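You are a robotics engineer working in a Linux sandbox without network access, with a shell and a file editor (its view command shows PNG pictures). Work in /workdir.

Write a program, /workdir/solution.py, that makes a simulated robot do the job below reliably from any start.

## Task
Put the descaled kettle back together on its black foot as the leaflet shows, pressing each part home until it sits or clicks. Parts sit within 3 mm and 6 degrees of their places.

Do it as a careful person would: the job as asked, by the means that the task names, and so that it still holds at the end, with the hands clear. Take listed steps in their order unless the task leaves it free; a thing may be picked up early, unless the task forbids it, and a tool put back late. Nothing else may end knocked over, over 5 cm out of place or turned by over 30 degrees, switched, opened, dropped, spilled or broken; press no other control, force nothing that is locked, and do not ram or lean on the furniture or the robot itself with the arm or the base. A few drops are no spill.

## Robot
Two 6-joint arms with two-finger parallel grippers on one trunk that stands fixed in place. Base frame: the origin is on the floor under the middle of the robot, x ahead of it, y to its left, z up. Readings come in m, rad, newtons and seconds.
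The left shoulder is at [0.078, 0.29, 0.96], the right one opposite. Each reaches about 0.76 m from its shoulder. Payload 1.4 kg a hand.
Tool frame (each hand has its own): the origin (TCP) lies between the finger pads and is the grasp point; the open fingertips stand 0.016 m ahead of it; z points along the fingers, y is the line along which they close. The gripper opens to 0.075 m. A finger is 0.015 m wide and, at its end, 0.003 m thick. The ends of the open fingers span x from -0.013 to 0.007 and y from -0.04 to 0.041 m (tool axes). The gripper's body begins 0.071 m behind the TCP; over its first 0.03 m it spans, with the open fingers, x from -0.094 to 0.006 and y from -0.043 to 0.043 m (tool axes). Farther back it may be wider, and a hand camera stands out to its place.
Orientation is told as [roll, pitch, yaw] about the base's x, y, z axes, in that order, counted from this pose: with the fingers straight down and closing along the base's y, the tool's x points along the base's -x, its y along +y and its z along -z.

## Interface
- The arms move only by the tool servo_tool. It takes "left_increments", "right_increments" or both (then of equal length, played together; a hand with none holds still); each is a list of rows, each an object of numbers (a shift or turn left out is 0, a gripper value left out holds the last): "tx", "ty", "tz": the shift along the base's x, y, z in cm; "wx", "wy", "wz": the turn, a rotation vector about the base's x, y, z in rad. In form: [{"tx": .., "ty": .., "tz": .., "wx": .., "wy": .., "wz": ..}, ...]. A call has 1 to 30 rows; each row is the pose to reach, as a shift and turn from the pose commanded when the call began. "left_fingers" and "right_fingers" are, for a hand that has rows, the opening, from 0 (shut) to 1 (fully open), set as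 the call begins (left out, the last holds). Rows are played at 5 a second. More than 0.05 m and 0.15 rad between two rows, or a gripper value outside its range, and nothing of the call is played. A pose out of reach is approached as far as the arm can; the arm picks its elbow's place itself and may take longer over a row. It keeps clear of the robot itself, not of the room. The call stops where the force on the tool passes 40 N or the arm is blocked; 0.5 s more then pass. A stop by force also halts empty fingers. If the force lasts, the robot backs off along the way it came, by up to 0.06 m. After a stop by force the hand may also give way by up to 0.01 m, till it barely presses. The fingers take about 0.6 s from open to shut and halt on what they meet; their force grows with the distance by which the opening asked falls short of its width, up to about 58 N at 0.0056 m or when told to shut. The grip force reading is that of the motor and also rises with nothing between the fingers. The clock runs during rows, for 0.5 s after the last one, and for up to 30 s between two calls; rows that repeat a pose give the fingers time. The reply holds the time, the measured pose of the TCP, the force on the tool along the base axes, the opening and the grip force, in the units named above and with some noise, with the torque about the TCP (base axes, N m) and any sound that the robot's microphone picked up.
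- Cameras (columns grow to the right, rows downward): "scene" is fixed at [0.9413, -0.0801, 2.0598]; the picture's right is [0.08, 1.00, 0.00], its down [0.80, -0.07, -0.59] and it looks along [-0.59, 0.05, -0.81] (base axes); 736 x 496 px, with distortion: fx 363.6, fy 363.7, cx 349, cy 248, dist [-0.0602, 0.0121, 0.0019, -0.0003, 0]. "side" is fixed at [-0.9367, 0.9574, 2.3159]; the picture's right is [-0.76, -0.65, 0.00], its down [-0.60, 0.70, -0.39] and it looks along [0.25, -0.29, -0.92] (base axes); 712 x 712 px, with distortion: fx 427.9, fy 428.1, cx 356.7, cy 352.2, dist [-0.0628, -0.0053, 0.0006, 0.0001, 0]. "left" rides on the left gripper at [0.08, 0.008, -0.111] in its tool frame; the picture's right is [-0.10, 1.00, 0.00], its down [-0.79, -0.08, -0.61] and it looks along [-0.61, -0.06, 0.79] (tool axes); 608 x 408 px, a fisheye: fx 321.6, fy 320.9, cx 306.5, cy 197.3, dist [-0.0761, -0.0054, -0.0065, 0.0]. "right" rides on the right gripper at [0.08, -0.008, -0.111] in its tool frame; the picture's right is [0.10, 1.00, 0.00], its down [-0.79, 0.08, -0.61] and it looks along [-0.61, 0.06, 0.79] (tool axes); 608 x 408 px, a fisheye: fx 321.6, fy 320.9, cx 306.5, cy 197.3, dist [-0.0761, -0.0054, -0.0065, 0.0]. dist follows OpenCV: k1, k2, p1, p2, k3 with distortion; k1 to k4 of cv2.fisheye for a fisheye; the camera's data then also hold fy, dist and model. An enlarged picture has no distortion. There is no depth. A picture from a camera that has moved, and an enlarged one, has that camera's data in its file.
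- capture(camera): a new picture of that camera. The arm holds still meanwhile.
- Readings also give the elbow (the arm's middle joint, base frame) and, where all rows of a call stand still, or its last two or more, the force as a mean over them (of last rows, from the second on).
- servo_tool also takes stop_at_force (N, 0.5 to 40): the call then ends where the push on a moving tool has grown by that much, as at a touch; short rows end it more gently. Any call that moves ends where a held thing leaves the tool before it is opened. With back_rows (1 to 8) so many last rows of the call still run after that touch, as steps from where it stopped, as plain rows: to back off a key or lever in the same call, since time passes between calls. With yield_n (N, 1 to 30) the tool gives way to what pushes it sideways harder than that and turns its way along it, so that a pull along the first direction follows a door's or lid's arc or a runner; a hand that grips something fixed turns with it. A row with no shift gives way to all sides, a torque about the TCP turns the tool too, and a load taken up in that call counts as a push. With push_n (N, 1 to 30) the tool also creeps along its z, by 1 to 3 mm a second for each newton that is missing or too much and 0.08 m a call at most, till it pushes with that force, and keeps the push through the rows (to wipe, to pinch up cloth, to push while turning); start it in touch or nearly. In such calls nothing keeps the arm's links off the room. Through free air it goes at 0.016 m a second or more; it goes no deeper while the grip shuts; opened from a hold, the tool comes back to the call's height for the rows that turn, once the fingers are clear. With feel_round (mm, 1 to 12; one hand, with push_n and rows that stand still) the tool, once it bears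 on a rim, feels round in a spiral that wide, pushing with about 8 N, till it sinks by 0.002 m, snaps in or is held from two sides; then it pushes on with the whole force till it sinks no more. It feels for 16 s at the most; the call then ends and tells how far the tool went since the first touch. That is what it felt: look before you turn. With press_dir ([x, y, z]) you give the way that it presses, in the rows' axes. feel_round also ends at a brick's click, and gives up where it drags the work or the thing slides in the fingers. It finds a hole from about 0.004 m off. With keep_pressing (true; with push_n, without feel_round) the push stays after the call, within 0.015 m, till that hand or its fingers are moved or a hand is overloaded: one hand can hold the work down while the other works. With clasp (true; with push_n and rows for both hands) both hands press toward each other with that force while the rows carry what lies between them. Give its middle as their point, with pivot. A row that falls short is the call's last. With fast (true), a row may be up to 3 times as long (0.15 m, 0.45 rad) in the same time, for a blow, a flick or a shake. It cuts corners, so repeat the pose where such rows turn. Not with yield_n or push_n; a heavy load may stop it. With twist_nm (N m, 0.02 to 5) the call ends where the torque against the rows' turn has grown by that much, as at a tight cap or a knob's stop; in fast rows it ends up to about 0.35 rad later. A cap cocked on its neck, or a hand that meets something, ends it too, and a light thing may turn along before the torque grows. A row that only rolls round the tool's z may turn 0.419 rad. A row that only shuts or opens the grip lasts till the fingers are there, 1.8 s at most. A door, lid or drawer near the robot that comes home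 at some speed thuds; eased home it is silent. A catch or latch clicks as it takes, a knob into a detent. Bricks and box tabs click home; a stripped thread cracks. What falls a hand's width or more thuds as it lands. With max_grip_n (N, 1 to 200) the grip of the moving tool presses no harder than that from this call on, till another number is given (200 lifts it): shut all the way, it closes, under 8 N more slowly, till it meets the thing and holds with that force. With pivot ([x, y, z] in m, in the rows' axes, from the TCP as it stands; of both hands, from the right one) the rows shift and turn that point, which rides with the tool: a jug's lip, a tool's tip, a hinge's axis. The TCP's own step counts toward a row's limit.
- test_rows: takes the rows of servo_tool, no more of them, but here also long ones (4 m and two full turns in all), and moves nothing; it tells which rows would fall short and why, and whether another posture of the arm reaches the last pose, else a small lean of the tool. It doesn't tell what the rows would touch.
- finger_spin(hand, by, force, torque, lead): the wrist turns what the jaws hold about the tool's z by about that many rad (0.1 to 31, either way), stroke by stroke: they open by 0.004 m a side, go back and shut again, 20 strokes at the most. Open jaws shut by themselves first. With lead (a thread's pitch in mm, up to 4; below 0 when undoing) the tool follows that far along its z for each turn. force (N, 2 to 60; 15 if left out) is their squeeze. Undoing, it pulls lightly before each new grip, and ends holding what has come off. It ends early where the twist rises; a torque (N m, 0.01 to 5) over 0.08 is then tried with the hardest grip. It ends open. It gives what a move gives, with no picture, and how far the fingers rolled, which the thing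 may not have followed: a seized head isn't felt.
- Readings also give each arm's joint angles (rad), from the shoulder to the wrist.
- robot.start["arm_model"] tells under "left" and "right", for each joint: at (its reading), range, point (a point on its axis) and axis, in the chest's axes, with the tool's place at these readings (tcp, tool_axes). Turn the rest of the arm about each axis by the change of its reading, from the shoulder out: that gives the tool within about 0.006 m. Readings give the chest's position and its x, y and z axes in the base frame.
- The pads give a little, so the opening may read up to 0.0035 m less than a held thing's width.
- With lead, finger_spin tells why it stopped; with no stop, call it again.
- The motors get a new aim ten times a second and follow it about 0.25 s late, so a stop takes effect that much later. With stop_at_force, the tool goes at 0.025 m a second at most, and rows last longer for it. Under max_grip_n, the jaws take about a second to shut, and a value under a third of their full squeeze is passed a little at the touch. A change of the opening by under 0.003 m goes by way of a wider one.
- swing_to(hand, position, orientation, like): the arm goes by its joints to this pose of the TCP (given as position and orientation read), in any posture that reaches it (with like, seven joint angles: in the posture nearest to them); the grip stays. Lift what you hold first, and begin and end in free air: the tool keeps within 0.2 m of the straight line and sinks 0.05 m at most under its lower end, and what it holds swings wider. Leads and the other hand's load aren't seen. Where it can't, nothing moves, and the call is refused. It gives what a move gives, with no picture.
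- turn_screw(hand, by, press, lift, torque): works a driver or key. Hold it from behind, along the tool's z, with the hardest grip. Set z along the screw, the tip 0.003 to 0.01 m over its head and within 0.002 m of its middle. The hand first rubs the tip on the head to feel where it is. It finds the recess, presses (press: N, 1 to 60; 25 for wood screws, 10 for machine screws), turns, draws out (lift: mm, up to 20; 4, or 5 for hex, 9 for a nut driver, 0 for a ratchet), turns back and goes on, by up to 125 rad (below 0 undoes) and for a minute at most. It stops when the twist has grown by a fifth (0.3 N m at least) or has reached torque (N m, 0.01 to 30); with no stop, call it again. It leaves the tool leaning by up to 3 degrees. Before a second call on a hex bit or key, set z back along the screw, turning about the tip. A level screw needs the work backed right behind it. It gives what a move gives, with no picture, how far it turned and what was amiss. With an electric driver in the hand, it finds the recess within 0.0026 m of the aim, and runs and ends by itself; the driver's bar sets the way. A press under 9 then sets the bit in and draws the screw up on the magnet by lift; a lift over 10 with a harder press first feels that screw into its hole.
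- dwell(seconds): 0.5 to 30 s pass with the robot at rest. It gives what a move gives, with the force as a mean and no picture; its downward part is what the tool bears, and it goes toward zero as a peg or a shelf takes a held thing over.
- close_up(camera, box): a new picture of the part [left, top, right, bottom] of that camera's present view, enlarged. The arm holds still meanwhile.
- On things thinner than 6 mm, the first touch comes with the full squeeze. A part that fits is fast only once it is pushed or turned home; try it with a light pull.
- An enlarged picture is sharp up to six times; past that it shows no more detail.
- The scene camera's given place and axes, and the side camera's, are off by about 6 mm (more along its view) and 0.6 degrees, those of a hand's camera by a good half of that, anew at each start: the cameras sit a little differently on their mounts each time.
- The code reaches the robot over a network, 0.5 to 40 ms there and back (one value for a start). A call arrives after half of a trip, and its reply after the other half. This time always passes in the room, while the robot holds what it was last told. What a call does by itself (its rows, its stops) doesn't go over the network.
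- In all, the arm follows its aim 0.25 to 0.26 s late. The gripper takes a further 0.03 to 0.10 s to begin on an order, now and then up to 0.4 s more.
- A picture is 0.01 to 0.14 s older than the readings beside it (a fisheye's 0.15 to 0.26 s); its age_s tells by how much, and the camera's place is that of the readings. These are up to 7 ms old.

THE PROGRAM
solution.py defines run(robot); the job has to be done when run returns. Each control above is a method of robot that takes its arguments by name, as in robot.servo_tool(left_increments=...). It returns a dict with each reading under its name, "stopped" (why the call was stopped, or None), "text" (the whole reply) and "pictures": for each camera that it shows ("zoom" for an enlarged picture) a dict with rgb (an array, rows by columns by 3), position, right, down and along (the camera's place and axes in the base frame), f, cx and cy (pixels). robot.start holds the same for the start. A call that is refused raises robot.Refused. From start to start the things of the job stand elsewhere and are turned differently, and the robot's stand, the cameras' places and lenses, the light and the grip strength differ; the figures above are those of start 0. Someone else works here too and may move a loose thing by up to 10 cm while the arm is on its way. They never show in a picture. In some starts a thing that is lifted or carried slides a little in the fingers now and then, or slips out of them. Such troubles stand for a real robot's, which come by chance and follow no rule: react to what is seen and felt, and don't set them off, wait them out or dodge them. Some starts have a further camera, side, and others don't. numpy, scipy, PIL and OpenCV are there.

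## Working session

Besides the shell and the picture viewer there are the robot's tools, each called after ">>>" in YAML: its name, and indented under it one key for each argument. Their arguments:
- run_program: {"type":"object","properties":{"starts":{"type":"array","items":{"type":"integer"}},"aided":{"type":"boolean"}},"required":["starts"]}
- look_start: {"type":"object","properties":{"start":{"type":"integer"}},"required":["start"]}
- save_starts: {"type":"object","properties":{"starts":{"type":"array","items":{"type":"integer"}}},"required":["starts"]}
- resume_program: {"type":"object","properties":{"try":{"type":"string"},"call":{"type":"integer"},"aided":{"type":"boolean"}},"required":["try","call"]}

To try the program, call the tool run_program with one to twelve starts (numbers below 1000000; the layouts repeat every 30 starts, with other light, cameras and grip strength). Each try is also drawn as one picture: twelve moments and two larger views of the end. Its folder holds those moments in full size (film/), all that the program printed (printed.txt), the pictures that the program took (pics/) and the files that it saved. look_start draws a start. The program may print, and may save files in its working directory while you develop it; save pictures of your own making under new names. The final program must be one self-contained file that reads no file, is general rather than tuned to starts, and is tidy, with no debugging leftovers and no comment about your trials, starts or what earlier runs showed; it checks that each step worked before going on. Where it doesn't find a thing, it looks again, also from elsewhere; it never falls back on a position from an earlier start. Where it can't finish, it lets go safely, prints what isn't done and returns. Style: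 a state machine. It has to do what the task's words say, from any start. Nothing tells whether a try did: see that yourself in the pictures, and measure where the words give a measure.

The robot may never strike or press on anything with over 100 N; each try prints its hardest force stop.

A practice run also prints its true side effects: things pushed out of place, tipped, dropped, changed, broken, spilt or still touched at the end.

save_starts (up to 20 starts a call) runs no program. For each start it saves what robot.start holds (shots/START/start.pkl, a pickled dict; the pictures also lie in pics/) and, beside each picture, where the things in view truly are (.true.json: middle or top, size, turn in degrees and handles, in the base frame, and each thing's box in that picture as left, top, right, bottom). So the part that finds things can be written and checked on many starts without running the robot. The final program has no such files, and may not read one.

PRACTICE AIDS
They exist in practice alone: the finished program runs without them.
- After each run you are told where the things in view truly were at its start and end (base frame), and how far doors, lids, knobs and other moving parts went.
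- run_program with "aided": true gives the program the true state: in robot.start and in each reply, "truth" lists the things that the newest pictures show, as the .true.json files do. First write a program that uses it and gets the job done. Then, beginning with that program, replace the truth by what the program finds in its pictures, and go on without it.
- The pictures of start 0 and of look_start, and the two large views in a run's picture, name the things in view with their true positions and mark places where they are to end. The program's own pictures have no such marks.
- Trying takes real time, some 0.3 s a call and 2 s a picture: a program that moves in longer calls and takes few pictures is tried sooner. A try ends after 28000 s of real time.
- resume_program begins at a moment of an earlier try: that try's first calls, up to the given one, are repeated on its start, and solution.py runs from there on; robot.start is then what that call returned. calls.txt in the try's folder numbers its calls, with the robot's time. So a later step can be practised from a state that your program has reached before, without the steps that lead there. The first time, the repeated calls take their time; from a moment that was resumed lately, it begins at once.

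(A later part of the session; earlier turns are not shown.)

View /tmp/a.png

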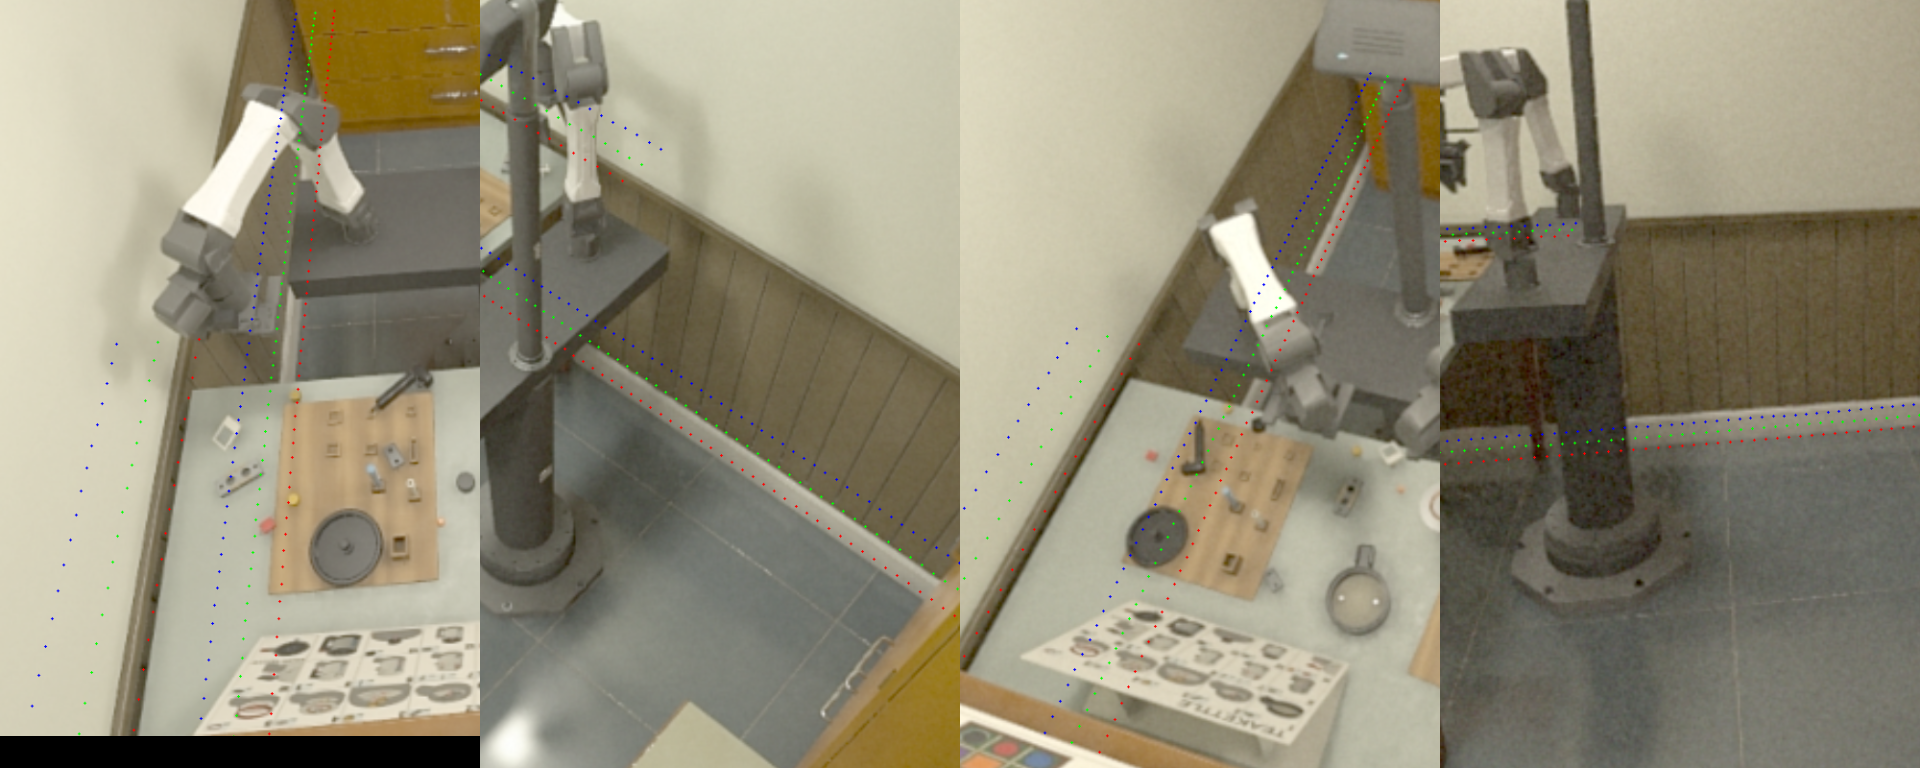

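```bash
cd /workdir && cp -r src bak/src_$(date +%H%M) && wc -l src/*.py && cat src/a_base.py src/b_camera.py src/c_shape.py
```

```text
   184 src/a_base.py
    54 src/b_camera.py
   225 src/c_shape.py
    43 src/d_paint.py
   281 src/e_fit.py
   294 src/f_parts.py
   288 src/g_arm.py
   272 src/h_bench.py
   223 src/i_survey.py
    92 src/j_room.py
   262 src/k_plan.py
    77 src/l_eyes.py
   292 src/m_skills.py
    97 src/n_seek.py
   154 src/o_job.py
   120 src/y_dev.py
  2958 total
import copy
import itertools
import math
from collections import Counter, namedtuple
from enum import Enum, auto

import cv2
import numpy as np
from scipy import linalg, ndimage
from scipy.spatial import ConvexHull, cKDTree
from scipy.spatial.transform import Rotation

MM = 1e-3
DEG = math.pi / 180
EX, EY, EZ = np.eye(3)
FINGERS_DOWN = np.diag([-1.0, 1.0, -1.0])
TABLE_TOP = 0.74
WIDEST, EMPTY = 0.075, 0.0015


class Setback(Exception):
    """A step did not go as meant: the job has to look again and plan anew."""


# ---------------------------------------------------------------- geometry

def unit(v):
    v = np.asarray(v, float)
    return v / (np.linalg.norm(v, axis=-1, keepdims=True) + 1e-15)


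def norm(v):
    return float(np.linalg.norm(v))


def rot(vector):
    """Rotation matrix of a rotation vector."""
    return cv2.Rodrigues(np.asarray(vector, float).reshape(3, 1))[0]


def rotvec(matrix):
    return Rotation.from_matrix(matrix[..., :3, :3]).as_rotvec()


def pose(rotation=None, place=(0, 0, 0)):
    T = np.eye(4)
    if rotation is not None:
        T[:3, :3] = rotation
    T[:3, 3] = place
    return T


def inv(T):
    return pose(T[:3, :3].T, -T[:3, :3].T @ T[:3, 3])


def carry(T, points):
    return np.asarray(points, float) @ T[:3, :3].T + T[:3, 3]


def carry_each(poses, points):
    """The same points carried by each of many poses."""
    return points @ np.swapaxes(poses[..., :3, :3], -1, -2) + poses[..., None, :3, 3]


def shifted(T, shift):
    T = T.copy()
    T[..., :3, 3] += shift
    return T


def upright(x=0.0, y=0.0, z=0.0, yaw=0.0):
    return pose(rot(EZ * yaw), (x, y, z))


def heading(T):
    return math.atan2(T[1, 0], T[0, 0])


def turned(T, vector, about=None):
    """T turned by a rotation vector of the base frame about a point (its own origin by default)."""
    about = T[:3, 3] if about is None else np.asarray(about)
    R = rot(vector)
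    return pose(R @ T[:3, :3], about + R @ (T[:3, 3] - about))


def gap(A, B):
    """Shift and turn, in the base frame, that lead from pose A to pose B."""
    return B[:3, 3] - A[:3, 3], rotvec(B[:3, :3] @ A[:3, :3].T)


def blend(A, B, share):
    shift, turn = gap(A, B)
    return pose(rot(turn * share) @ A[:3, :3], A[:3, 3] + shift * share)


def swing(a, b):
    """The shortest rotation vector that takes direction a to direction b."""
    a, b = unit(a), unit(b)
    axis = np.cross(a, b)
    if norm(axis) < 1e-9 and a @ b < 0:
        return math.pi * unit(np.cross(a, EX if abs(a[0]) < 0.9 else EY))
    return unit(axis) * math.atan2(norm(axis), a @ b)


def wrap(angle):
    return (angle + math.pi) % (2 * math.pi) - math.pi


def skew(v):
    v = np.asarray(v, float)
    S = np.zeros(v.shape[:-1] + (3, 3))
    S[..., 2, 1], S[..., 0, 2], S[..., 1, 0] = v[..., 0], v[..., 1], v[..., 2]
    return S - np.swapaxes(S, -1, -2)


# -------------------------------------------------------------- kinematics

class Chain:
    """One arm: a yaw joint, three parallel pitch joints and a two-joint wrist."""

    MOVING = [0, 1, 3, 4, 5, 6]
    MASSES = (0, 1.3, 1.0, 0.45, 0.4, 0.65)
    SQUARE = np.array([0, 0, 1, 1, 1, 0]) * math.pi / 2

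    def __init__(self, model, chest):
        self.limits = np.array(model["range"], float)[self.MOVING]
        self.points = np.array(model["point"], float)[self.MOVING] + chest
        self.axes = unit(np.array(model["axis"], float)[self.MOVING])
        self.zero = np.array(model["at"], float)[self.MOVING]
        self.tool = pose(rot(rotvec(np.array(model["tool_axes"], float).T)), np.array(model["tcp"]) + chest)
        self.tool, self.points, axes = self.forward(self.SQUARE)
        self.tool[:3, :3] = FINGERS_DOWN
        self.axes, self.zero = np.round(axes), self.SQUARE
        self.signs = self.axes.sum(1)
        self.wrist = np.array([self.points[5, 0], self.points[5, 1], self.points[4, 2]])

    def forward(self, q):
        """Pose of the tool, and a point on and the direction of each joint's axis (q of any leading shape)."""
        angles = (q - self.zero)[..., None, None]
        K = skew(self.axes)
        steps = np.tile(np.eye(4), angles.shape)
        steps[..., :3, :3] += np.sin(angles) * K + (1 - np.cos(angles)) * (K @ K)
        steps[..., :3, 3] = self.points - (steps[..., :3, :3] @ self.points[..., None])[..., 0]
        for joint in range(1, 6):
            steps[..., joint, :, :] = steps[..., joint - 1, :, :] @ steps[..., joint, :, :]
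        points = (steps[..., :3, :3] @ self.points[..., None])[..., 0] + steps[..., :3, 3]
        return steps[..., 5, :, :] @ self.tool, points, (steps[..., :3, :3] @ self.axes[..., None])[..., 0]

    def jacobian(self, q, point):
        """How a point of the tool shifts and the tool turns with each joint."""
        T, points, axes = self.forward(q)
        return np.vstack([np.cross(axes, carry(T, point) - points).T, axes.T])

    def sag_torques(self, q):
        """About what the arm's own weight puts on each joint, in N m."""
        T, points, axes = self.forward(q)
        centres = np.array([points[0], (points[1] + points[2]) / 2, (points[2] + points[3]) / 2,
                            (points[3] + points[4]) / 2, points[5], carry(T, (-0.04, 0, -0.09))])
        moments = np.cross(centres - points[:, None], -9.81 * np.outer(self.MASSES, EZ))
        return np.triu((moments * axes[:, None]).sum(2)).sum(1)

    def solve(self, T, offsets=0.0):
        """Joint angles for tool poses (any leading shape), and how far they stay from the limits."""
        R = T[..., :3, :3]
        wrist = T[..., :3, 3] + R @ carry(inv(self.tool), self.wrist) - self.points[0]
        yaw = np.arctan2(wrist[..., 1], wrist[..., 0])
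        c, s = np.cos(yaw)[..., None], np.sin(yaw)[..., None]
        out, side, up = c * R[..., 0, :] + s * R[..., 1, :], c * R[..., 1, :] - s * R[..., 0, :], R[..., 2, :]
        lean = np.arcsin(np.clip(side[..., 2], -1, 1))
        pitch = np.arctan2(-out[..., 2], -up[..., 2])
        roll = np.arctan2(-side[..., 0], side[..., 1])
        drop = self.points[3, 2] - self.wrist[2]
        shoulder, upper, fore = np.diff(self.points[:4], axis=0)[:, [0, 2]]
        r = np.hypot(wrist[..., 0], wrist[..., 1]) + drop * np.sin(pitch) - shoulder[0]
        h = wrist[..., 2] + drop * np.cos(pitch) - shoulder[1]
        a, b = norm(upper), norm(fore)
        cosine = (r * r + h * h - a * a - b * b) / (2 * a * b)
        bend = np.arccos(np.clip(cosine, -1, 1))
        first = np.arctan2(r, h) - np.arctan2(b * np.sin(bend), a + b * np.cos(bend))
        second = bend - math.atan2(*fore)
        q = self.zero + self.signs * np.stack([yaw, first, second, pitch - first - second, lean, roll], -1) - offsets
        margin = np.minimum(q - self.limits[:, 0], self.limits[:, 1] - q).min(-1)
        return q, np.minimum(margin, 0.7 * (bend - 0.35) - np.maximum(cosine - 1, 0))


# ----------------------------------------------------------------- cameras

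class Lens:
    """Maps between a camera's own frame (right, down, along) and its pixels."""

    def __init__(self, data):
        self.focal = np.array([data["f"], data.get("fy", data["f"])], float)
        self.centre = np.array([data["cx"], data["cy"]], float)
        self.model = data.get("model")
        self.dist = np.array(data.get("dist", np.zeros(5)), float)
        self.size = np.array(data["rgb"].shape[1::-1])

    def _fisheye(self, angle):
        k, t = self.dist, angle * angle
        return 1 + t * (k[0] + t * (k[1] + t * (k[2] + t * k[3])))

    def _radial(self, p):
        k1, k2, p1, p2, k3 = self.dist
        x, y = p[..., 0], p[..., 1]
        r = np.minimum(x * x + y * y, 2.5)
        return np.stack([x * k + 2 * p1 * x * y + p2 * (r + 2 * x * x),
                         y * k + 2 * p2 * x * y + p1 * (r + 2 * y * y)], -1)

    def pixels(self, points):
        if self.model == "fisheye":
            r = np.hypot(points[..., 0], points[..., 1]) + 1e-12
            angle = np.arctan2(r, points[..., 2])
            flat = points[..., :2] * (angle * self._fisheye(np.minimum(angle, 1.3)) / r)[..., None]
        else:
            flat = points[..., :2] / np.maximum(points[..., 2:], 1e-4)
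            if self.model:
                flat = self._radial(flat)
        return flat * self.focal + self.centre

    def rays(self, pixels):
        seen = (np.asarray(pixels, float) - self.centre) / self.focal
        if self.model == "fisheye":
            r = np.linalg.norm(seen, axis=-1, keepdims=True) + 1e-12
            angle = r
            for _ in range(12):
                angle = r / self._fisheye(np.minimum(angle, 1.3))
            return np.concatenate([seen / r * np.sin(angle), np.cos(angle)], -1)
        flat = seen
        for _ in range(12 if self.model else 0):
            flat = flat + seen - self._radial(flat)
        return unit(np.concatenate([flat, np.ones_like(flat[..., :1])], -1))


def given_pose(data):
    """The camera's pose as the robot reports it."""
    return pose(rot(rotvec(np.array([data["right"], data["down"], data["along"]], float).T)), data["position"])


# ------------------------------------------------------------------ shapes

def spread(length, step):
    """Evenly spaced shares of a length, none at its ends."""
    count = max(1, round(length / step + 0.013))
    return (np.arange(count) + 0.5) / count


def spokes(angles):
    return np.stack([np.cos(angles), np.sin(angles), np.zeros_like(angles)], -1)


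class Shape:
    """A rigid body put together, in millimetres, from turned and convex pieces.

    It knows its edges (for matching with pictures), points on its skin (for colour and
    clearance) and which lines of sight it blocks. An edge sample is a point on a core line,
    a rounding radius about that line, and the wedge of directions that the skin faces there.
    """

    OUTLINE, CREASE, MARK = range(3)

    def __init__(self, step):
        self.step = step
        self.solids, self._edges, self._skin = [], [], []

    def _edge(self, points, tangent, one, other, length, paint, kind=CREASE, radius=0.0):
        facing = unit(np.asarray(one) + other)
        columns = [points * MM, tangent, facing, (facing * one).sum(-1, keepdims=True), np.reshape(radius, (-1, 1)) * MM,
                   [length * MM / len(points), kind, PAINT_NAMES.index(paint), len(self.solids)]]
        self._edges.append(np.hstack([np.broadcast_to(c, (len(points), np.shape(c)[-1])) for c in columns]))

    def _line(self, a, b, one, other, paint, kind=CREASE, radius=0.0):
        length = norm(b - a)
        self._edge(a + np.outer(spread(length, self.step), b - a), unit(b - a), one, other, length, paint, kind, radius)

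    def _cover(self, points, normals, paint):
        tags = np.broadcast_to([PAINT_NAMES.index(paint), len(self.solids)], (len(points), 2))
        self._skin.append(np.hstack([points * MM, np.broadcast_to(normals, points.shape), tags]))

    def _round(self, radius, step):
        return spokes(spread(2 * math.pi * radius, min(step, radius / 3)) * 2 * math.pi)

    def lathe(self, paint, profile, at=(0, 0), smooth=False):
        """A turned piece; its (radius, height) profile runs with the material on its left."""
        profile, centre = np.array(profile, float), np.array([*at, 0.0])
        run = np.diff(profile, axis=0)
        normals = unit(run[:, ::-1] * [1, -1])
        closed = np.allclose(profile[0], profile[-1])
        for i in range(0 if closed else 1, len(run)):
            r, z = profile[i]
            out = self._round(r, self.step)
            one, other = (out * n[0] + EZ * n[1] for n in (normals[i - 1], normals[i]))
            self._edge(centre + out * r + EZ * z, np.cross(EZ, out), one, other, 2 * math.pi * r, paint,
                       self.OUTLINE if smooth else self.CREASE)
        for start, along, normal in zip(profile, run, normals):
            if normal[0] > 0.9 and not smooth:
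                r, z = (start + np.outer(spread(norm(along), self.step), along)).T
                for one, other in ((EX, EY), (EY, -EX), (-EX, -EY), (-EY, EX)):
                    self._edge(centre + np.outer(z, EZ), EZ, one, other, norm(along), paint, self.OUTLINE, r)
            for r, z in start + np.outer(spread(norm(along), 1.5 * self.step), along):
                out = self._round(r, self.step * min(6, max(1.5, 2.2 * self.step / norm(along))))
                self._cover(centre + out * r + EZ * z, out * normal[0] + EZ * normal[1], paint)
        low, high = profile[:, 1].min(), profile[:, 1].max()
        self.solids.append((self._meets_lathe, (centre * MM, profile * MM), (centre + EZ * (low + high) / 2) * MM,
                            math.hypot(profile[:, 0].max(), (high - low) / 2) * MM))
        return self

    def rod(self, paint, radius, low, high, at=(0, 0), bevels=(0, 0)):
        below = [(radius - bevels[0], low)] * (bevels[0] > 0) + [(radius, low + bevels[0])]
        above = [(radius, high - bevels[1])] + [(radius - bevels[1], high)] * (bevels[1] > 0)
        return self.lathe(paint, [(0, low)] + below + above + [(0, high)], at)

    def hull(self, paint, corners, rounding=0.0):
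        """The convex hull of some corners, grown by a rounding radius."""
        corners = np.array(corners, float)
        planes = ConvexHull(corners).equations
        planes = planes[np.unique(np.round(planes[:, :3], 2) + 0.0, axis=0, return_index=True)[1]]
        touching = np.abs(corners @ planes[:, :3].T + planes[:, 3]) < 0.02
        normals = list(planes[:, :3])
        for i, j in itertools.combinations(range(len(planes)), 2):
            ends = corners[touching[:, i] & touching[:, j]]
            if len(ends) == 2:
                one, other = planes[i, :3], planes[j, :3]
                self._line(*ends, one, other, paint, self.OUTLINE if rounding or one @ other > 0.9 else self.CREASE, rounding)
                ridge = ends[0] + np.outer(spread(norm(ends[1] - ends[0]), 1.5 * self.step), ends[1] - ends[0])
                self._cover(ridge + unit(one + other) * rounding, unit(one + other), paint)
                normals += [unit(one + other)] * (rounding > 0)
        for plane, touch in zip(planes, touching.T):
            face = corners[touch]
            u = unit(face[1] - face[0])
            axes = np.array([u, np.cross(plane[:3], u)])
            flat = (face - face[0]) @ axes.T
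            ticks = [low + spread(size, 1.5 * self.step) * size for low, size in zip(flat.min(0), np.ptp(flat, axis=0))]
            grid = face[0] + np.stack(np.meshgrid(*ticks), -1).reshape(-1, 2) @ axes
            grid = grid[(grid @ planes[:, :3].T + planes[:, 3]).max(1) < 0.02]
            self._cover(grid + plane[:3] * rounding, plane[:3], paint)
        normals, middle = np.array(normals), corners.mean(0)
        self.solids.append((self._meets_hull, (normals, ((corners @ normals.T).max(0) + rounding) * MM), middle * MM,
                            (np.linalg.norm(corners - middle, axis=1).max() + rounding) * MM))
        return self

    def box(self, paint, x, y, z, rounding=0.0):
        spans = [(min(span) + rounding, max(span) - rounding) for span in (x, y, z)]
        return self.hull(paint, list(itertools.product(*spans)), rounding)

    def mark(self, paint, corners, normal):
        """A convex patch of another colour, or a hole, on a flat face."""
        corners, normal = np.array(corners, float), np.asarray(normal, float)
        if np.cross(corners[1] - corners[0], corners[2] - corners[1]) @ normal < 0:
            corners = corners[::-1]
        skin = np.vstack(self._skin)
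        inside = np.abs((skin[:, :3] / MM - corners[0]) @ normal) < 0.8
        for a, b in zip(corners, np.roll(corners, -1, 0)):
            self._line(a, b, normal, normal, paint, self.MARK)
            self._edges[-1][:, -1] = -1
            inside &= (skin[:, :3] / MM - a) @ np.cross(normal, b - a) > 0
        skin[inside, 6] = PAINT_NAMES.index(paint)
        self._skin = [skin]
        return self

    def bore(self, radius, centre, normal=EZ):
        return self.mark("hole", centre + spokes(np.arange(24) * math.pi / 12) * radius / math.cos(math.pi / 24), normal)

    def patch(self, paint, x, y, z):
        return self.mark(paint, [(x[0], y[0], z), (x[1], y[0], z), (x[1], y[1], z), (x[0], y[1], z)], EZ)

    def keep_edges(self, test):
        """Drop the edges so far for which a test of their place (mm) and direction fails."""
        edges = np.vstack(self._edges)
        self._edges = [edges[test(edges[:, :3] / MM, edges[:, 3:6])]]
        return self

    def finish(self, warp=None):
        edges, skin = np.vstack(self._edges), np.vstack(self._skin)
        if warp:
            edges[:, 3:6] = unit(warp(edges[:, :3] + edges[:, 3:6] * 1e-5) - warp(edges[:, :3]))
            edges[:, :3], skin[:, :3] = warp(edges[:, :3]), warp(skin[:, :3])
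        self.core, self.tangent, self.facing = edges[:, :3], edges[:, 3:6], edges[:, 6:9]
        self.wedge, self.rounding, self.length = edges[:, 9:12].T
        self.kind, self.paint, self.owner = edges[:, 12:].T.astype(int)
        self.rank = np.arange(len(edges)) * 0.6180339887 % 1
        self.skin, self.normal = skin[:, :3], skin[:, 3:6]
        self.skin_paint, self.skin_owner = skin[:, 6:].T.astype(int)
        self.skin_rank = np.arange(len(skin)) * 0.6180339887 % 1
        self.middle = (self.skin.min(0) + self.skin.max(0)) / 2
        self.radius = np.linalg.norm(self.skin - self.middle, axis=1).max()
        return self

    @staticmethod
    def _meets_hull(data, eye, rays, reach):
        normals, offsets = data
        rate = rays @ normals.T
        at = (offsets - normals @ eye) / np.where(np.abs(rate) < 1e-12, 1e-12, rate)
        enter, leave = np.where(rate < 0, at, 0).max(1), np.where(rate < 0, np.inf, at).min(1)
        return (enter < leave) & (enter < reach)

    @staticmethod
    def _meets_lathe(data, eye, rays, reach):
        centre, profile = data
        eye = eye - centre
        (r0, z0), (r1, z1) = profile[:-1].T, profile[1:].T
        flat = np.abs(z1 - z0) < 1e-6
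        aa, ab, bb = (rays[:, :2] ** 2).sum(1)[:, None], (rays[:, :2] @ eye[:2])[:, None], eye[:2] @ eye[:2]
        rise, reach = rays[:, 2:] + 1e-12, reach[:, None]
        at = (z0[flat] - eye[2]) / rise
        square = (aa * at + 2 * ab) * at + bb
        hit = ((at > 0) & (at < reach) & ((square - r0[flat] ** 2) * (square - r1[flat] ** 2) < 0)).any(1)
        r0, z0, r1, z1 = r0[~flat], z0[~flat], r1[~flat], z1[~flat]
        slope = (r1 - r0) / (z1 - z0)
        base, grow = r0 + slope * (eye[2] - z0), slope * rise
        a, b, c = aa - grow ** 2 + 1e-15, ab - base * grow, bb - base ** 2
        square = b * b - a * c
        root = np.sqrt(np.maximum(square, 0))
        for at in ((-b - root) / a, (-b + root) / a):
            z = eye[2] + at * rise
            hit |= ((square > 0) & (at > 0) & (at < reach) & ((z - z0) * (z - z1) < 0)).any(1)
        return hit

    def hides(self, eye, points, owners=None, slack=0.4 * MM):
        """Which points (own frame) the body hides from the eye."""
        rays = points - eye
        reach = np.linalg.norm(rays, axis=1)
        rays = rays / reach[:, None]
        hidden = np.zeros(len(points), bool)
        for index, (meets, data, middle, radius) in enumerate(self.solids):
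            ahead = rays @ (middle - eye)
            near = ~hidden & (norm(middle - eye) ** 2 - ahead ** 2 < radius ** 2) & (ahead - radius < reach)
            if owners is not None and meets is self._meets_hull:
                near &= owners != index
            if near.any():
                hidden[near] = meets(data, eye, rays[near], reach[near] - slack)
        return hidden

    def contour(self, eye, index):
        """Where edge samples lie as seen from the eye, their outward direction, and whether they show."""
        core, tangent, facing, wedge = self.core[index], self.tangent[index], self.facing[index], self.wedge[index]
        sight = eye - core
        sight -= tangent * (sight * tangent).sum(1, keepdims=True)
        distance = np.linalg.norm(sight, axis=1, keepdims=True) + 1e-12
        sight /= distance
        across = np.cross(tangent, sight)
        mark = self.kind[index] == self.MARK
        across[((across * facing).sum(1) < 0) & ~mark] *= -1
        sine = np.minimum(self.rounding[index, None] / distance, 1)
        outward = across * np.sqrt(1 - sine ** 2) + sight * sine
        outline = ((outward * facing).sum(1) >= wedge) & (sine[:, 0] < 1) & ~mark
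        frontal = (sight * facing).sum(1) > np.sqrt(np.maximum(1 - wedge ** 2, 0.01))
        return core + outward * self.rounding[index, None], outward, outline, outline | (frontal & (self.kind[index] != self.OUTLINE))

    def edges_from(self, eye, spacing):
        """Edge samples, about a spacing apart, that the eye sees: index, place, outward direction, is outline."""
        index = np.flatnonzero(self.rank < self.length / spacing)
        points, outward, outline, shows = self.contour(eye, index)
        lifted = points + 0.08 * MM * np.where(outline[:, None], outward, self.facing[index])
        shows[shows] = ~self.hides(eye, lifted[shows], self.owner[index][shows])
        return index[shows], points[shows], outward[shows], outline[shows]

    def skin_from(self, eye, count):
        """Indices of skin points, out of about so many, that face the eye unhidden."""
        index = np.flatnonzero(self.skin_rank < count / len(self.skin))
        index = index[(unit(eye - self.skin[index]) * self.normal[index]).sum(1) > 0.25]
        return index[~self.hides(eye, self.skin[index], self.skin_owner[index])]
```

```bash
cd /workdir && cat src/d_paint.py src/e_fit.py
```

```text
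# ----------------------------------------------------------------- colours

# Ranges of log brightness, log(red / green) and log(green / blue), relative to the table top.
PAINTS = {
    "hole": ((-9, 9), (-9, 9), (-9, 9)),
    "any": ((-9, 9), (-9, 9), (-9, 9)),
    "black": ((-9, -0.75), (-0.1, 0.25), (-0.2, 0.35)),
    "slate": ((-1.5, -0.25), (-0.03, 0.1), (-0.15, 0.05)),
    "grey": ((-1.3, 0.05), (-0.02, 0.13), (-0.12, 0.15)),
    "steel": ((-1.3, 9), (-0.02, 0.22), (-0.12, 0.26)),
    "cream": ((-0.5, 9), (0.04, 0.17), (-0.05, 0.2)),
    "wood": ((-1.5, 0.2), (0.24, 0.42), (0.26, 0.65)),
    "yellow": ((-1.3, 9), (0.12, 0.42), (0.75, 9)),
    "orange": ((-1.2, 9), (0.45, 0.9), (0.55, 9)),
    "copper": ((-9, 9), (0.3, 0.7), (0.2, 1.0)),
    "red": ((-9, 9), (0.7, 9), (-0.15, 0.55)),
    "blue": ((-9, 9), (-9, -0.12), (-9, -0.12)),
}
PAINT_NAMES = list(PAINTS)
PAINT_RANGES = np.array(list(PAINTS.values()), np.float32)


def tones(colours):
    logs = np.log(colours + np.float32(0.04))
    return np.log(colours.mean(-1) + np.float32(0.02)), logs[..., 0] - logs[..., 1], logs[..., 1] - logs[..., 2]


def likeness(colours, paint):
    """From 0 to 1, how well colours (relative to the table top) go with a paint."""
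    excess = 0
    for k, (tone, soft) in enumerate(zip(tones(colours), (0.25, 0.08, 0.12))):
        low, high = PAINT_RANGES[paint, k, 0], PAINT_RANGES[paint, k, 1]
        excess = excess + (np.maximum(np.maximum(low - tone, tone - high), 0) / soft) ** 2
    return np.exp(-0.5 * np.minimum(excess, 60))


def bareness(colours):
    """From 0 to 1, how much colours look like the bare table or a bare board."""
    bright, red, green = tones(colours)
    table = np.exp(-(red / 0.03) ** 2 - (green / 0.05) ** 2 - (bright / 0.55) ** 4)
    return np.maximum(table, np.exp(-((red - 0.3) / 0.09) ** 4 - ((green - 0.38) / 0.2) ** 4 - ((bright + 0.5) / 0.55) ** 4))


# ------------------------------------------------------------ pose fitting

def doubt(mm, degrees):
    """Covariance of a pose from its standard deviations (one number or one for each axis)."""
    return np.diag(np.r_[np.ones(3) * mm * MM, np.ones(3) * degrees * DEG] ** 2)


def into(T, covariance):
    """A pose covariance given in a parent's axes, in the axes of the pose T."""
    R = np.kron(np.eye(2), T[:3, :3])
    return R.T @ covariance @ R


def offset(A, B):
    """Shift and turn from A to B as one vector, in the axes of A."""
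    D = inv(A) @ B
    return np.r_[D[:3, 3], cv2.Rodrigues(D[:3, :3])[0].ravel()]


def nudged(T, step):
    return T @ pose(rot(step[3:]), step[:3])


class Frame:
    """An uncertain pose, fixed to a parent frame or to the base."""

    def __init__(self, local, parent=None, covariance=None, shape=None):
        self.local, self.parent, self.covariance, self.shape = local, parent, covariance, shape

    @property
    def T(self):
        return self.local if self.parent is None else self.parent.T @ self.local

    @property
    def middle(self):
        return carry(self.T, self.shape.middle)

    def line(self):
        return [self] + (self.parent.line() if self.parent else [])

    def hang(self, parent, T=None):
        T = self.T if T is None else T
        self.parent, self.local = parent, T if parent is None else inv(parent.T) @ T


class Picture:
    def __init__(self, data, frame, white):
        self.lens, self.frame, self.white = Lens(data), frame, np.asarray(white, np.float32)
        self.levels = [np.ascontiguousarray(data["rgb"], np.uint8)]
        for _ in range(4):
            self.levels.append(cv2.pyrDown(self.levels[-1]))
        self.axis, *corners = self.lens.rays(self.lens.size * np.array([(0.5, 0.5), (0, 0), (0, 1), (1, 0), (1, 1)]))
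        self.spread = math.acos(min(corners @ self.axis))
        self.blinds = []

    @property
    def eye(self):
        return self.frame.T[:3, 3]

    def pixels(self, points):
        return self.lens.pixels(carry(inv(self.frame.T), points))

    def rays(self, pixels):
        return self.lens.rays(pixels) @ self.frame.T[:3, :3].T

    def holds(self, pixels, border=3):
        inside = ((pixels > border) & (pixels < self.lens.size - 1 - border)).all(-1)
        if self.lens.model == "fisheye":
            inside &= np.linalg.norm(pixels - self.lens.centre, axis=-1) < 0.49 * self.lens.size[0]
        return inside

    def scale(self, point):
        """Pixels to the metre at a point."""
        return self.lens.focal[0] / norm(point - self.eye)

    def faces(self, body):
        """Whether any of a body may lie in the picture."""
        middle = carry(inv(self.frame.T), body.middle)
        return (norm(middle) < body.shape.radius
                or math.acos(unit(middle) @ self.axis) < self.spread + math.asin(body.shape.radius / norm(middle)))

    def sample(self, pixels, level=0):
        image = self.levels[level]
        grid = np.clip(pixels.reshape(len(pixels), -1, 2) / 2 ** level, 0, np.array(image.shape[1::-1]) - 1).astype(np.float32)
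        left, top, width, height = cv2.boundingRect(grid.reshape(-1, 2))
        values = cv2.remap(image[top:top + height + 1, left:left + width + 1].astype(np.float32), grid - np.float32([left, top]),
                           None, cv2.INTER_LINEAR, borderMode=cv2.BORDER_REPLICATE)
        return values.reshape(pixels.shape[:-1] + (3,))

    def open_to(self, points, screens):
        """Which points lie in the picture with none of the screening bodies in front of them."""
        free = self.holds(self.pixels(points))
        for body in self.blinds + screens:
            if not free.any():
                break
            back = inv(body.T)
            eye, own = carry(back, self.eye), carry(back, points[free])
            towards = body.shape.middle - eye
            if norm(towards) ** 2 - np.maximum(unit(own - eye) @ towards, 0).max() ** 2 < body.shape.radius ** 2:
                free[free] = ~body.shape.hides(eye, own, slack=0.8 * MM)
        return free


class Match:
    """The picture's edges that lie near a body's visible edges."""

    CHOICES = 3

    def __init__(self, picture, body, screens, reach, spacing=5):
        self.picture, self.body = picture, body
        shape, T = body.shape, body.T
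        self.scale = picture.scale(body.middle)
        self.reach = max(3.0, reach * self.scale)
        level = int(np.clip(math.ceil(math.log2(self.reach / 9)), 0, 4))
        stride = 2 ** level
        spacing = max(spacing * math.sqrt(stride) / self.scale, shape.radius / 40)
        index, points, outward, outline = shape.edges_from(carry(inv(T), picture.eye), spacing)
        points, outward = carry(T, points), outward @ T[:3, :3].T
        keep = picture.open_to(points, [s for s in screens if s is not body])
        border = keep & (outline | (shape.kind[index] == Shape.MARK))
        if border.any():
            pixels = picture.pixels(points)
            crowded = math.hypot(max(1.2 * self.reach, 4), spacing * self.scale / 2)
            keep &= border | (cKDTree(pixels[border]).query(pixels)[0] > crowded)
        self.index, points, outward, self.outline = index[keep], points[keep], outward[keep], outline[keep]
        self.count = len(self.index)
        if not self.count:
            return
        self.origin = picture.pixels(points)
        along = (picture.pixels(points + shape.tangent[self.index] @ T[:3, :3].T * 1e-5) - self.origin) / 1e-5
        self.share = np.minimum(np.linalg.norm(along, axis=1) * np.maximum(shape.length[self.index], spacing), 12)
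        along = unit(along)
        self.normal = along[:, ::-1] * [1, -1]
        self.normal *= np.sign(((picture.pixels(points + outward * 1e-5) - self.origin) * self.normal).sum(1, keepdims=True))
        half = math.ceil(self.reach / stride) + 3
        steps = np.arange(-half, half + 1) * stride
        grid = (self.origin[:, None, None] + steps[:, None, None] * self.normal[:, None, None]
                + np.array([-1.5, 0, 1.5])[:, None] * stride * along[:, None, None])
        self._choose(picture.sample(grid, level).mean(2), steps, stride)

    def _choose(self, profile, steps, stride):
        shape = self.body.shape
        change = profile[:, 2:] - profile[:, :-2]
        change = np.sqrt((change ** 2).mean(2) + 2 * change.var(2))
        before, peak, after = change[:, 1:-3], change[:, 2:-2], change[:, 3:-1]
        floor = 2.0 + 0.06 * profile[:, 3:-3].mean(2)
        quality = np.where((peak >= before) & (peak > after), peak ** 2 / (peak ** 2 + floor ** 2), 0)
        like = likeness(profile / self.picture.white, shape.paint[self.index, None])
        inner, outer = np.maximum(like[:, :-6], like[:, 1:-5]), like[:, 6:]
        border = (self.outline | (shape.kind[self.index] == Shape.MARK))[:, None]
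        quality *= np.where(border, (0.1 + 0.9 * inner) * (1 - 0.4 * outer), 0.1 + 0.5 * np.minimum(inner, np.maximum(outer, like[:, 5:-1])))
        brighter = (profile[:, 5:-1] - profile[:, 1:-5]).sum(2) > 0
        quality *= np.where((shape.paint[self.index, None] == PAINT_NAMES.index("hole")) & ~brighter, 0.2, 1)
        strength = quality * np.sqrt(peak / (peak + 6 * floor))
        best = np.argsort(-strength, axis=1)[:, :self.CHOICES]
        exact = steps[3:-3] + stride * 0.5 * (before - after) / np.minimum(before - 2 * peak + after, -1e-6)
        self.found, self.quality, self.strength = (np.take_along_axis(a, best, 1) for a in (exact, quality, strength))

    @property
    def grain(self):
        """How closely, in pixels, model and picture can be expected to agree."""
        return math.hypot(0.5, 0.15 * MM * self.scale)

    def misses(self):
        T = self.body.T
        points = carry(T, self.body.shape.contour(carry(inv(T), self.picture.eye), self.index)[0])
        probes = points[:, None] + np.vstack([np.zeros(3), np.eye(3) * 1e-6])
        across = ((self.picture.pixels(probes) - self.origin[:, None]) * self.normal[:, None]).sum(2)
        return points, (across[:, 1:] - across[:, :1]) / 1e-6, across[:, :1] - self.found

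    def pulls(self, slack):
        """Points, gradients, residuals and weights, with the choices weighed at a share of the reach."""
        points, gradient, misses = self.misses()
        width = max(1.3 * self.grain, slack * self.reach)
        belief = self.strength * np.exp(-0.5 * np.minimum((misses / width) ** 2, 60))
        total = belief.sum(1)
        weight = total / (total + 0.25) * self.share / 25 / max(self.grain, 0.3 * width) ** 2
        return points, gradient, (belief * misses).sum(1) / (total + 1e-30), weight

    def support(self):
        """Length of the visible edges, in pixels, and how much of it the picture bears out."""
        if not self.count:
            return 0.0, 0.0
        agree = (self.quality * np.exp(-0.5 * np.minimum((self.misses()[2] / (1.6 * self.grain)) ** 2, 60))).max(1)
        border = self.outline | (self.body.shape.kind[self.index] == Shape.MARK)
        weight = self.share * np.where(border, 1, 0.4)
        return float(weight.sum()), float(weight @ np.minimum(agree / np.where(border, 0.7, 0.45), 1))


def levers(frame, points, gradient):
    """How the residuals change with a small shift and turn of a frame that carries the points."""
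    T = frame.T
    return np.hstack([gradient @ T[:3, :3], np.cross(points - T[:3, 3], gradient) @ T[:3, :3]])


def fit(pictures, bodies, screens, free, reaches, priors=None, spacing=5, covariance=None, means=0.0):
    """Move the free frames until the bodies' edges agree with the pictures.

    The reaches (mm) tell, round by round, how far from each edge to look. Returns the last
    round's matches and the covariance of the free frames.
    """
    priors = priors or [frame.local for frame in free]
    slots = {id(frame): np.arange(6 * i, 6 * i + 6) for i, frame in enumerate(free)}
    certainty = np.linalg.inv(linalg.block_diag(*[frame.covariance for frame in free]) if covariance is None else covariance)
    matches, information = [], certainty
    for reach in reaches:
        matches = [Match(picture, body, screens, reach * MM, spacing) for picture in pictures for body in bodies
                   if picture.faces(body)]
        matches = [match for match in matches if match.count]
        for slack in (0.6, 0.4, 0.25, 0.15):
            information = certainty.copy()
            pull = certainty @ (np.concatenate([offset(prior, frame.local) for prior, frame in zip(priors, free)]) - means)
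            for match in matches:
                points, gradient, residual, weight = match.pulls(slack)
                seen, seeing = match.body.line(), match.picture.frame.line()
                movers = [(1 if frame in seen else -1, frame) for frame in free if (frame in seen) != (frame in seeing)]
                if movers:
                    J = np.hstack([sign * levers(frame, points, gradient) for sign, frame in movers])
                    rows = np.concatenate([slots[id(frame)] for _, frame in movers])
                    information[np.ix_(rows, rows)] += (J.T * weight) @ J
                    pull[rows] += J.T @ (weight * residual)
            step = -np.linalg.solve(information, pull)
            for frame in free:
                frame.local = nudged(frame.local, step[slots[id(frame)]])
    return matches, np.linalg.inv(information)


def score(matches, body=None):
    """The share of a body's visible edges that the pictures bear out."""
    sums = np.sum([(1e-9, 0)] + [m.support() for m in matches if body is None or m.body is body], axis=0)
    return sums[1] / sums[0]


class EdgeMap:
    """How strongly a picture shows edges of each direction, for sliding outlines across it."""

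    BINS = 8

    def __init__(self, picture, level):
        self.picture, self.stride = picture, 2 ** level
        image = picture.levels[level].astype(np.float32)
        grey = image.mean(2, keepdims=True)
        image = grey + 1.7 * (image - grey)
        dx, dy = (cv2.Sobel(image, cv2.CV_32F, *order) / 4 for order in ((1, 0), (0, 1)))
        xx, yy, xy = (dx * dx).mean(2), (dy * dy).mean(2), (dx * dy).mean(2)
        strength = (xx + yy) / (xx + yy + (3 + 0.1 * grey[..., 0]) ** 2)
        angle = np.arctan2(2 * xy, xx - yy)
        self.maps = np.stack([cv2.GaussianBlur(strength * (np.maximum(np.cos(angle - 2 * math.pi * b / self.BINS), 0) ** 2 - 0.15),
                                               (0, 0), 0.7) for b in range(self.BINS)]).astype(np.float32)
        self.maps[:, [0, -1]] = self.maps[:, :, [0, -1]] = 0

    def slide(self, points, tangents, weights, reach):
        """The shift in pixels, within the reach, at which edge points agree best, and how well."""
        pixels = self.picture.pixels(points)
        along = self.picture.pixels(points + tangents * 1e-5) - pixels
        weights = weights * np.linalg.norm(along, axis=1)
        bins = np.round(np.arctan2(along[:, 0], -along[:, 1]) / math.pi * self.BINS).astype(int) % self.BINS
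        steps = np.arange(-math.ceil(reach / self.stride), math.ceil(reach / self.stride) + 1)
        _, height, width = self.maps.shape
        columns, rows = (np.clip(np.round(pixels[:, k, None] / self.stride).astype(int) + steps, 0, size - 1)
                         for k, size in enumerate((width, height)))
        cells = ((bins[:, None] * height + rows) * width)[:, :, None] + columns[:, None]
        total = np.tensordot((weights / (weights.sum() + 1e-15)).astype(np.float32), self.maps.ravel().take(cells), 1)
        row, column = np.unravel_index(total.argmax(), total.shape)
        return np.array([steps[column], steps[row]]) * self.stride, float(total[row, column])


def outline_of(picture, bodies, screens, spacing):
    """Visible edge points of some bodies, about so many pixels apart, with tangents and weights."""
    rows = []
    for body in bodies:
        T, shape = body.T, body.shape
        index, points, _, outline = shape.edges_from(carry(inv(T), picture.eye), spacing / picture.scale(body.middle))
        points = carry(T, points)
        weights = np.where(outline | (shape.kind[index] == Shape.MARK), 1, 0.3)
        row = np.column_stack([points, shape.tangent[index] @ T[:3, :3].T, weights])
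        rows.append(row if screens is None else row[picture.open_to(points, [s for s in screens if s is not body])])
    rows = np.vstack(rows)
    return rows[:, :3], rows[:, 3:6], rows[:, 6]
```

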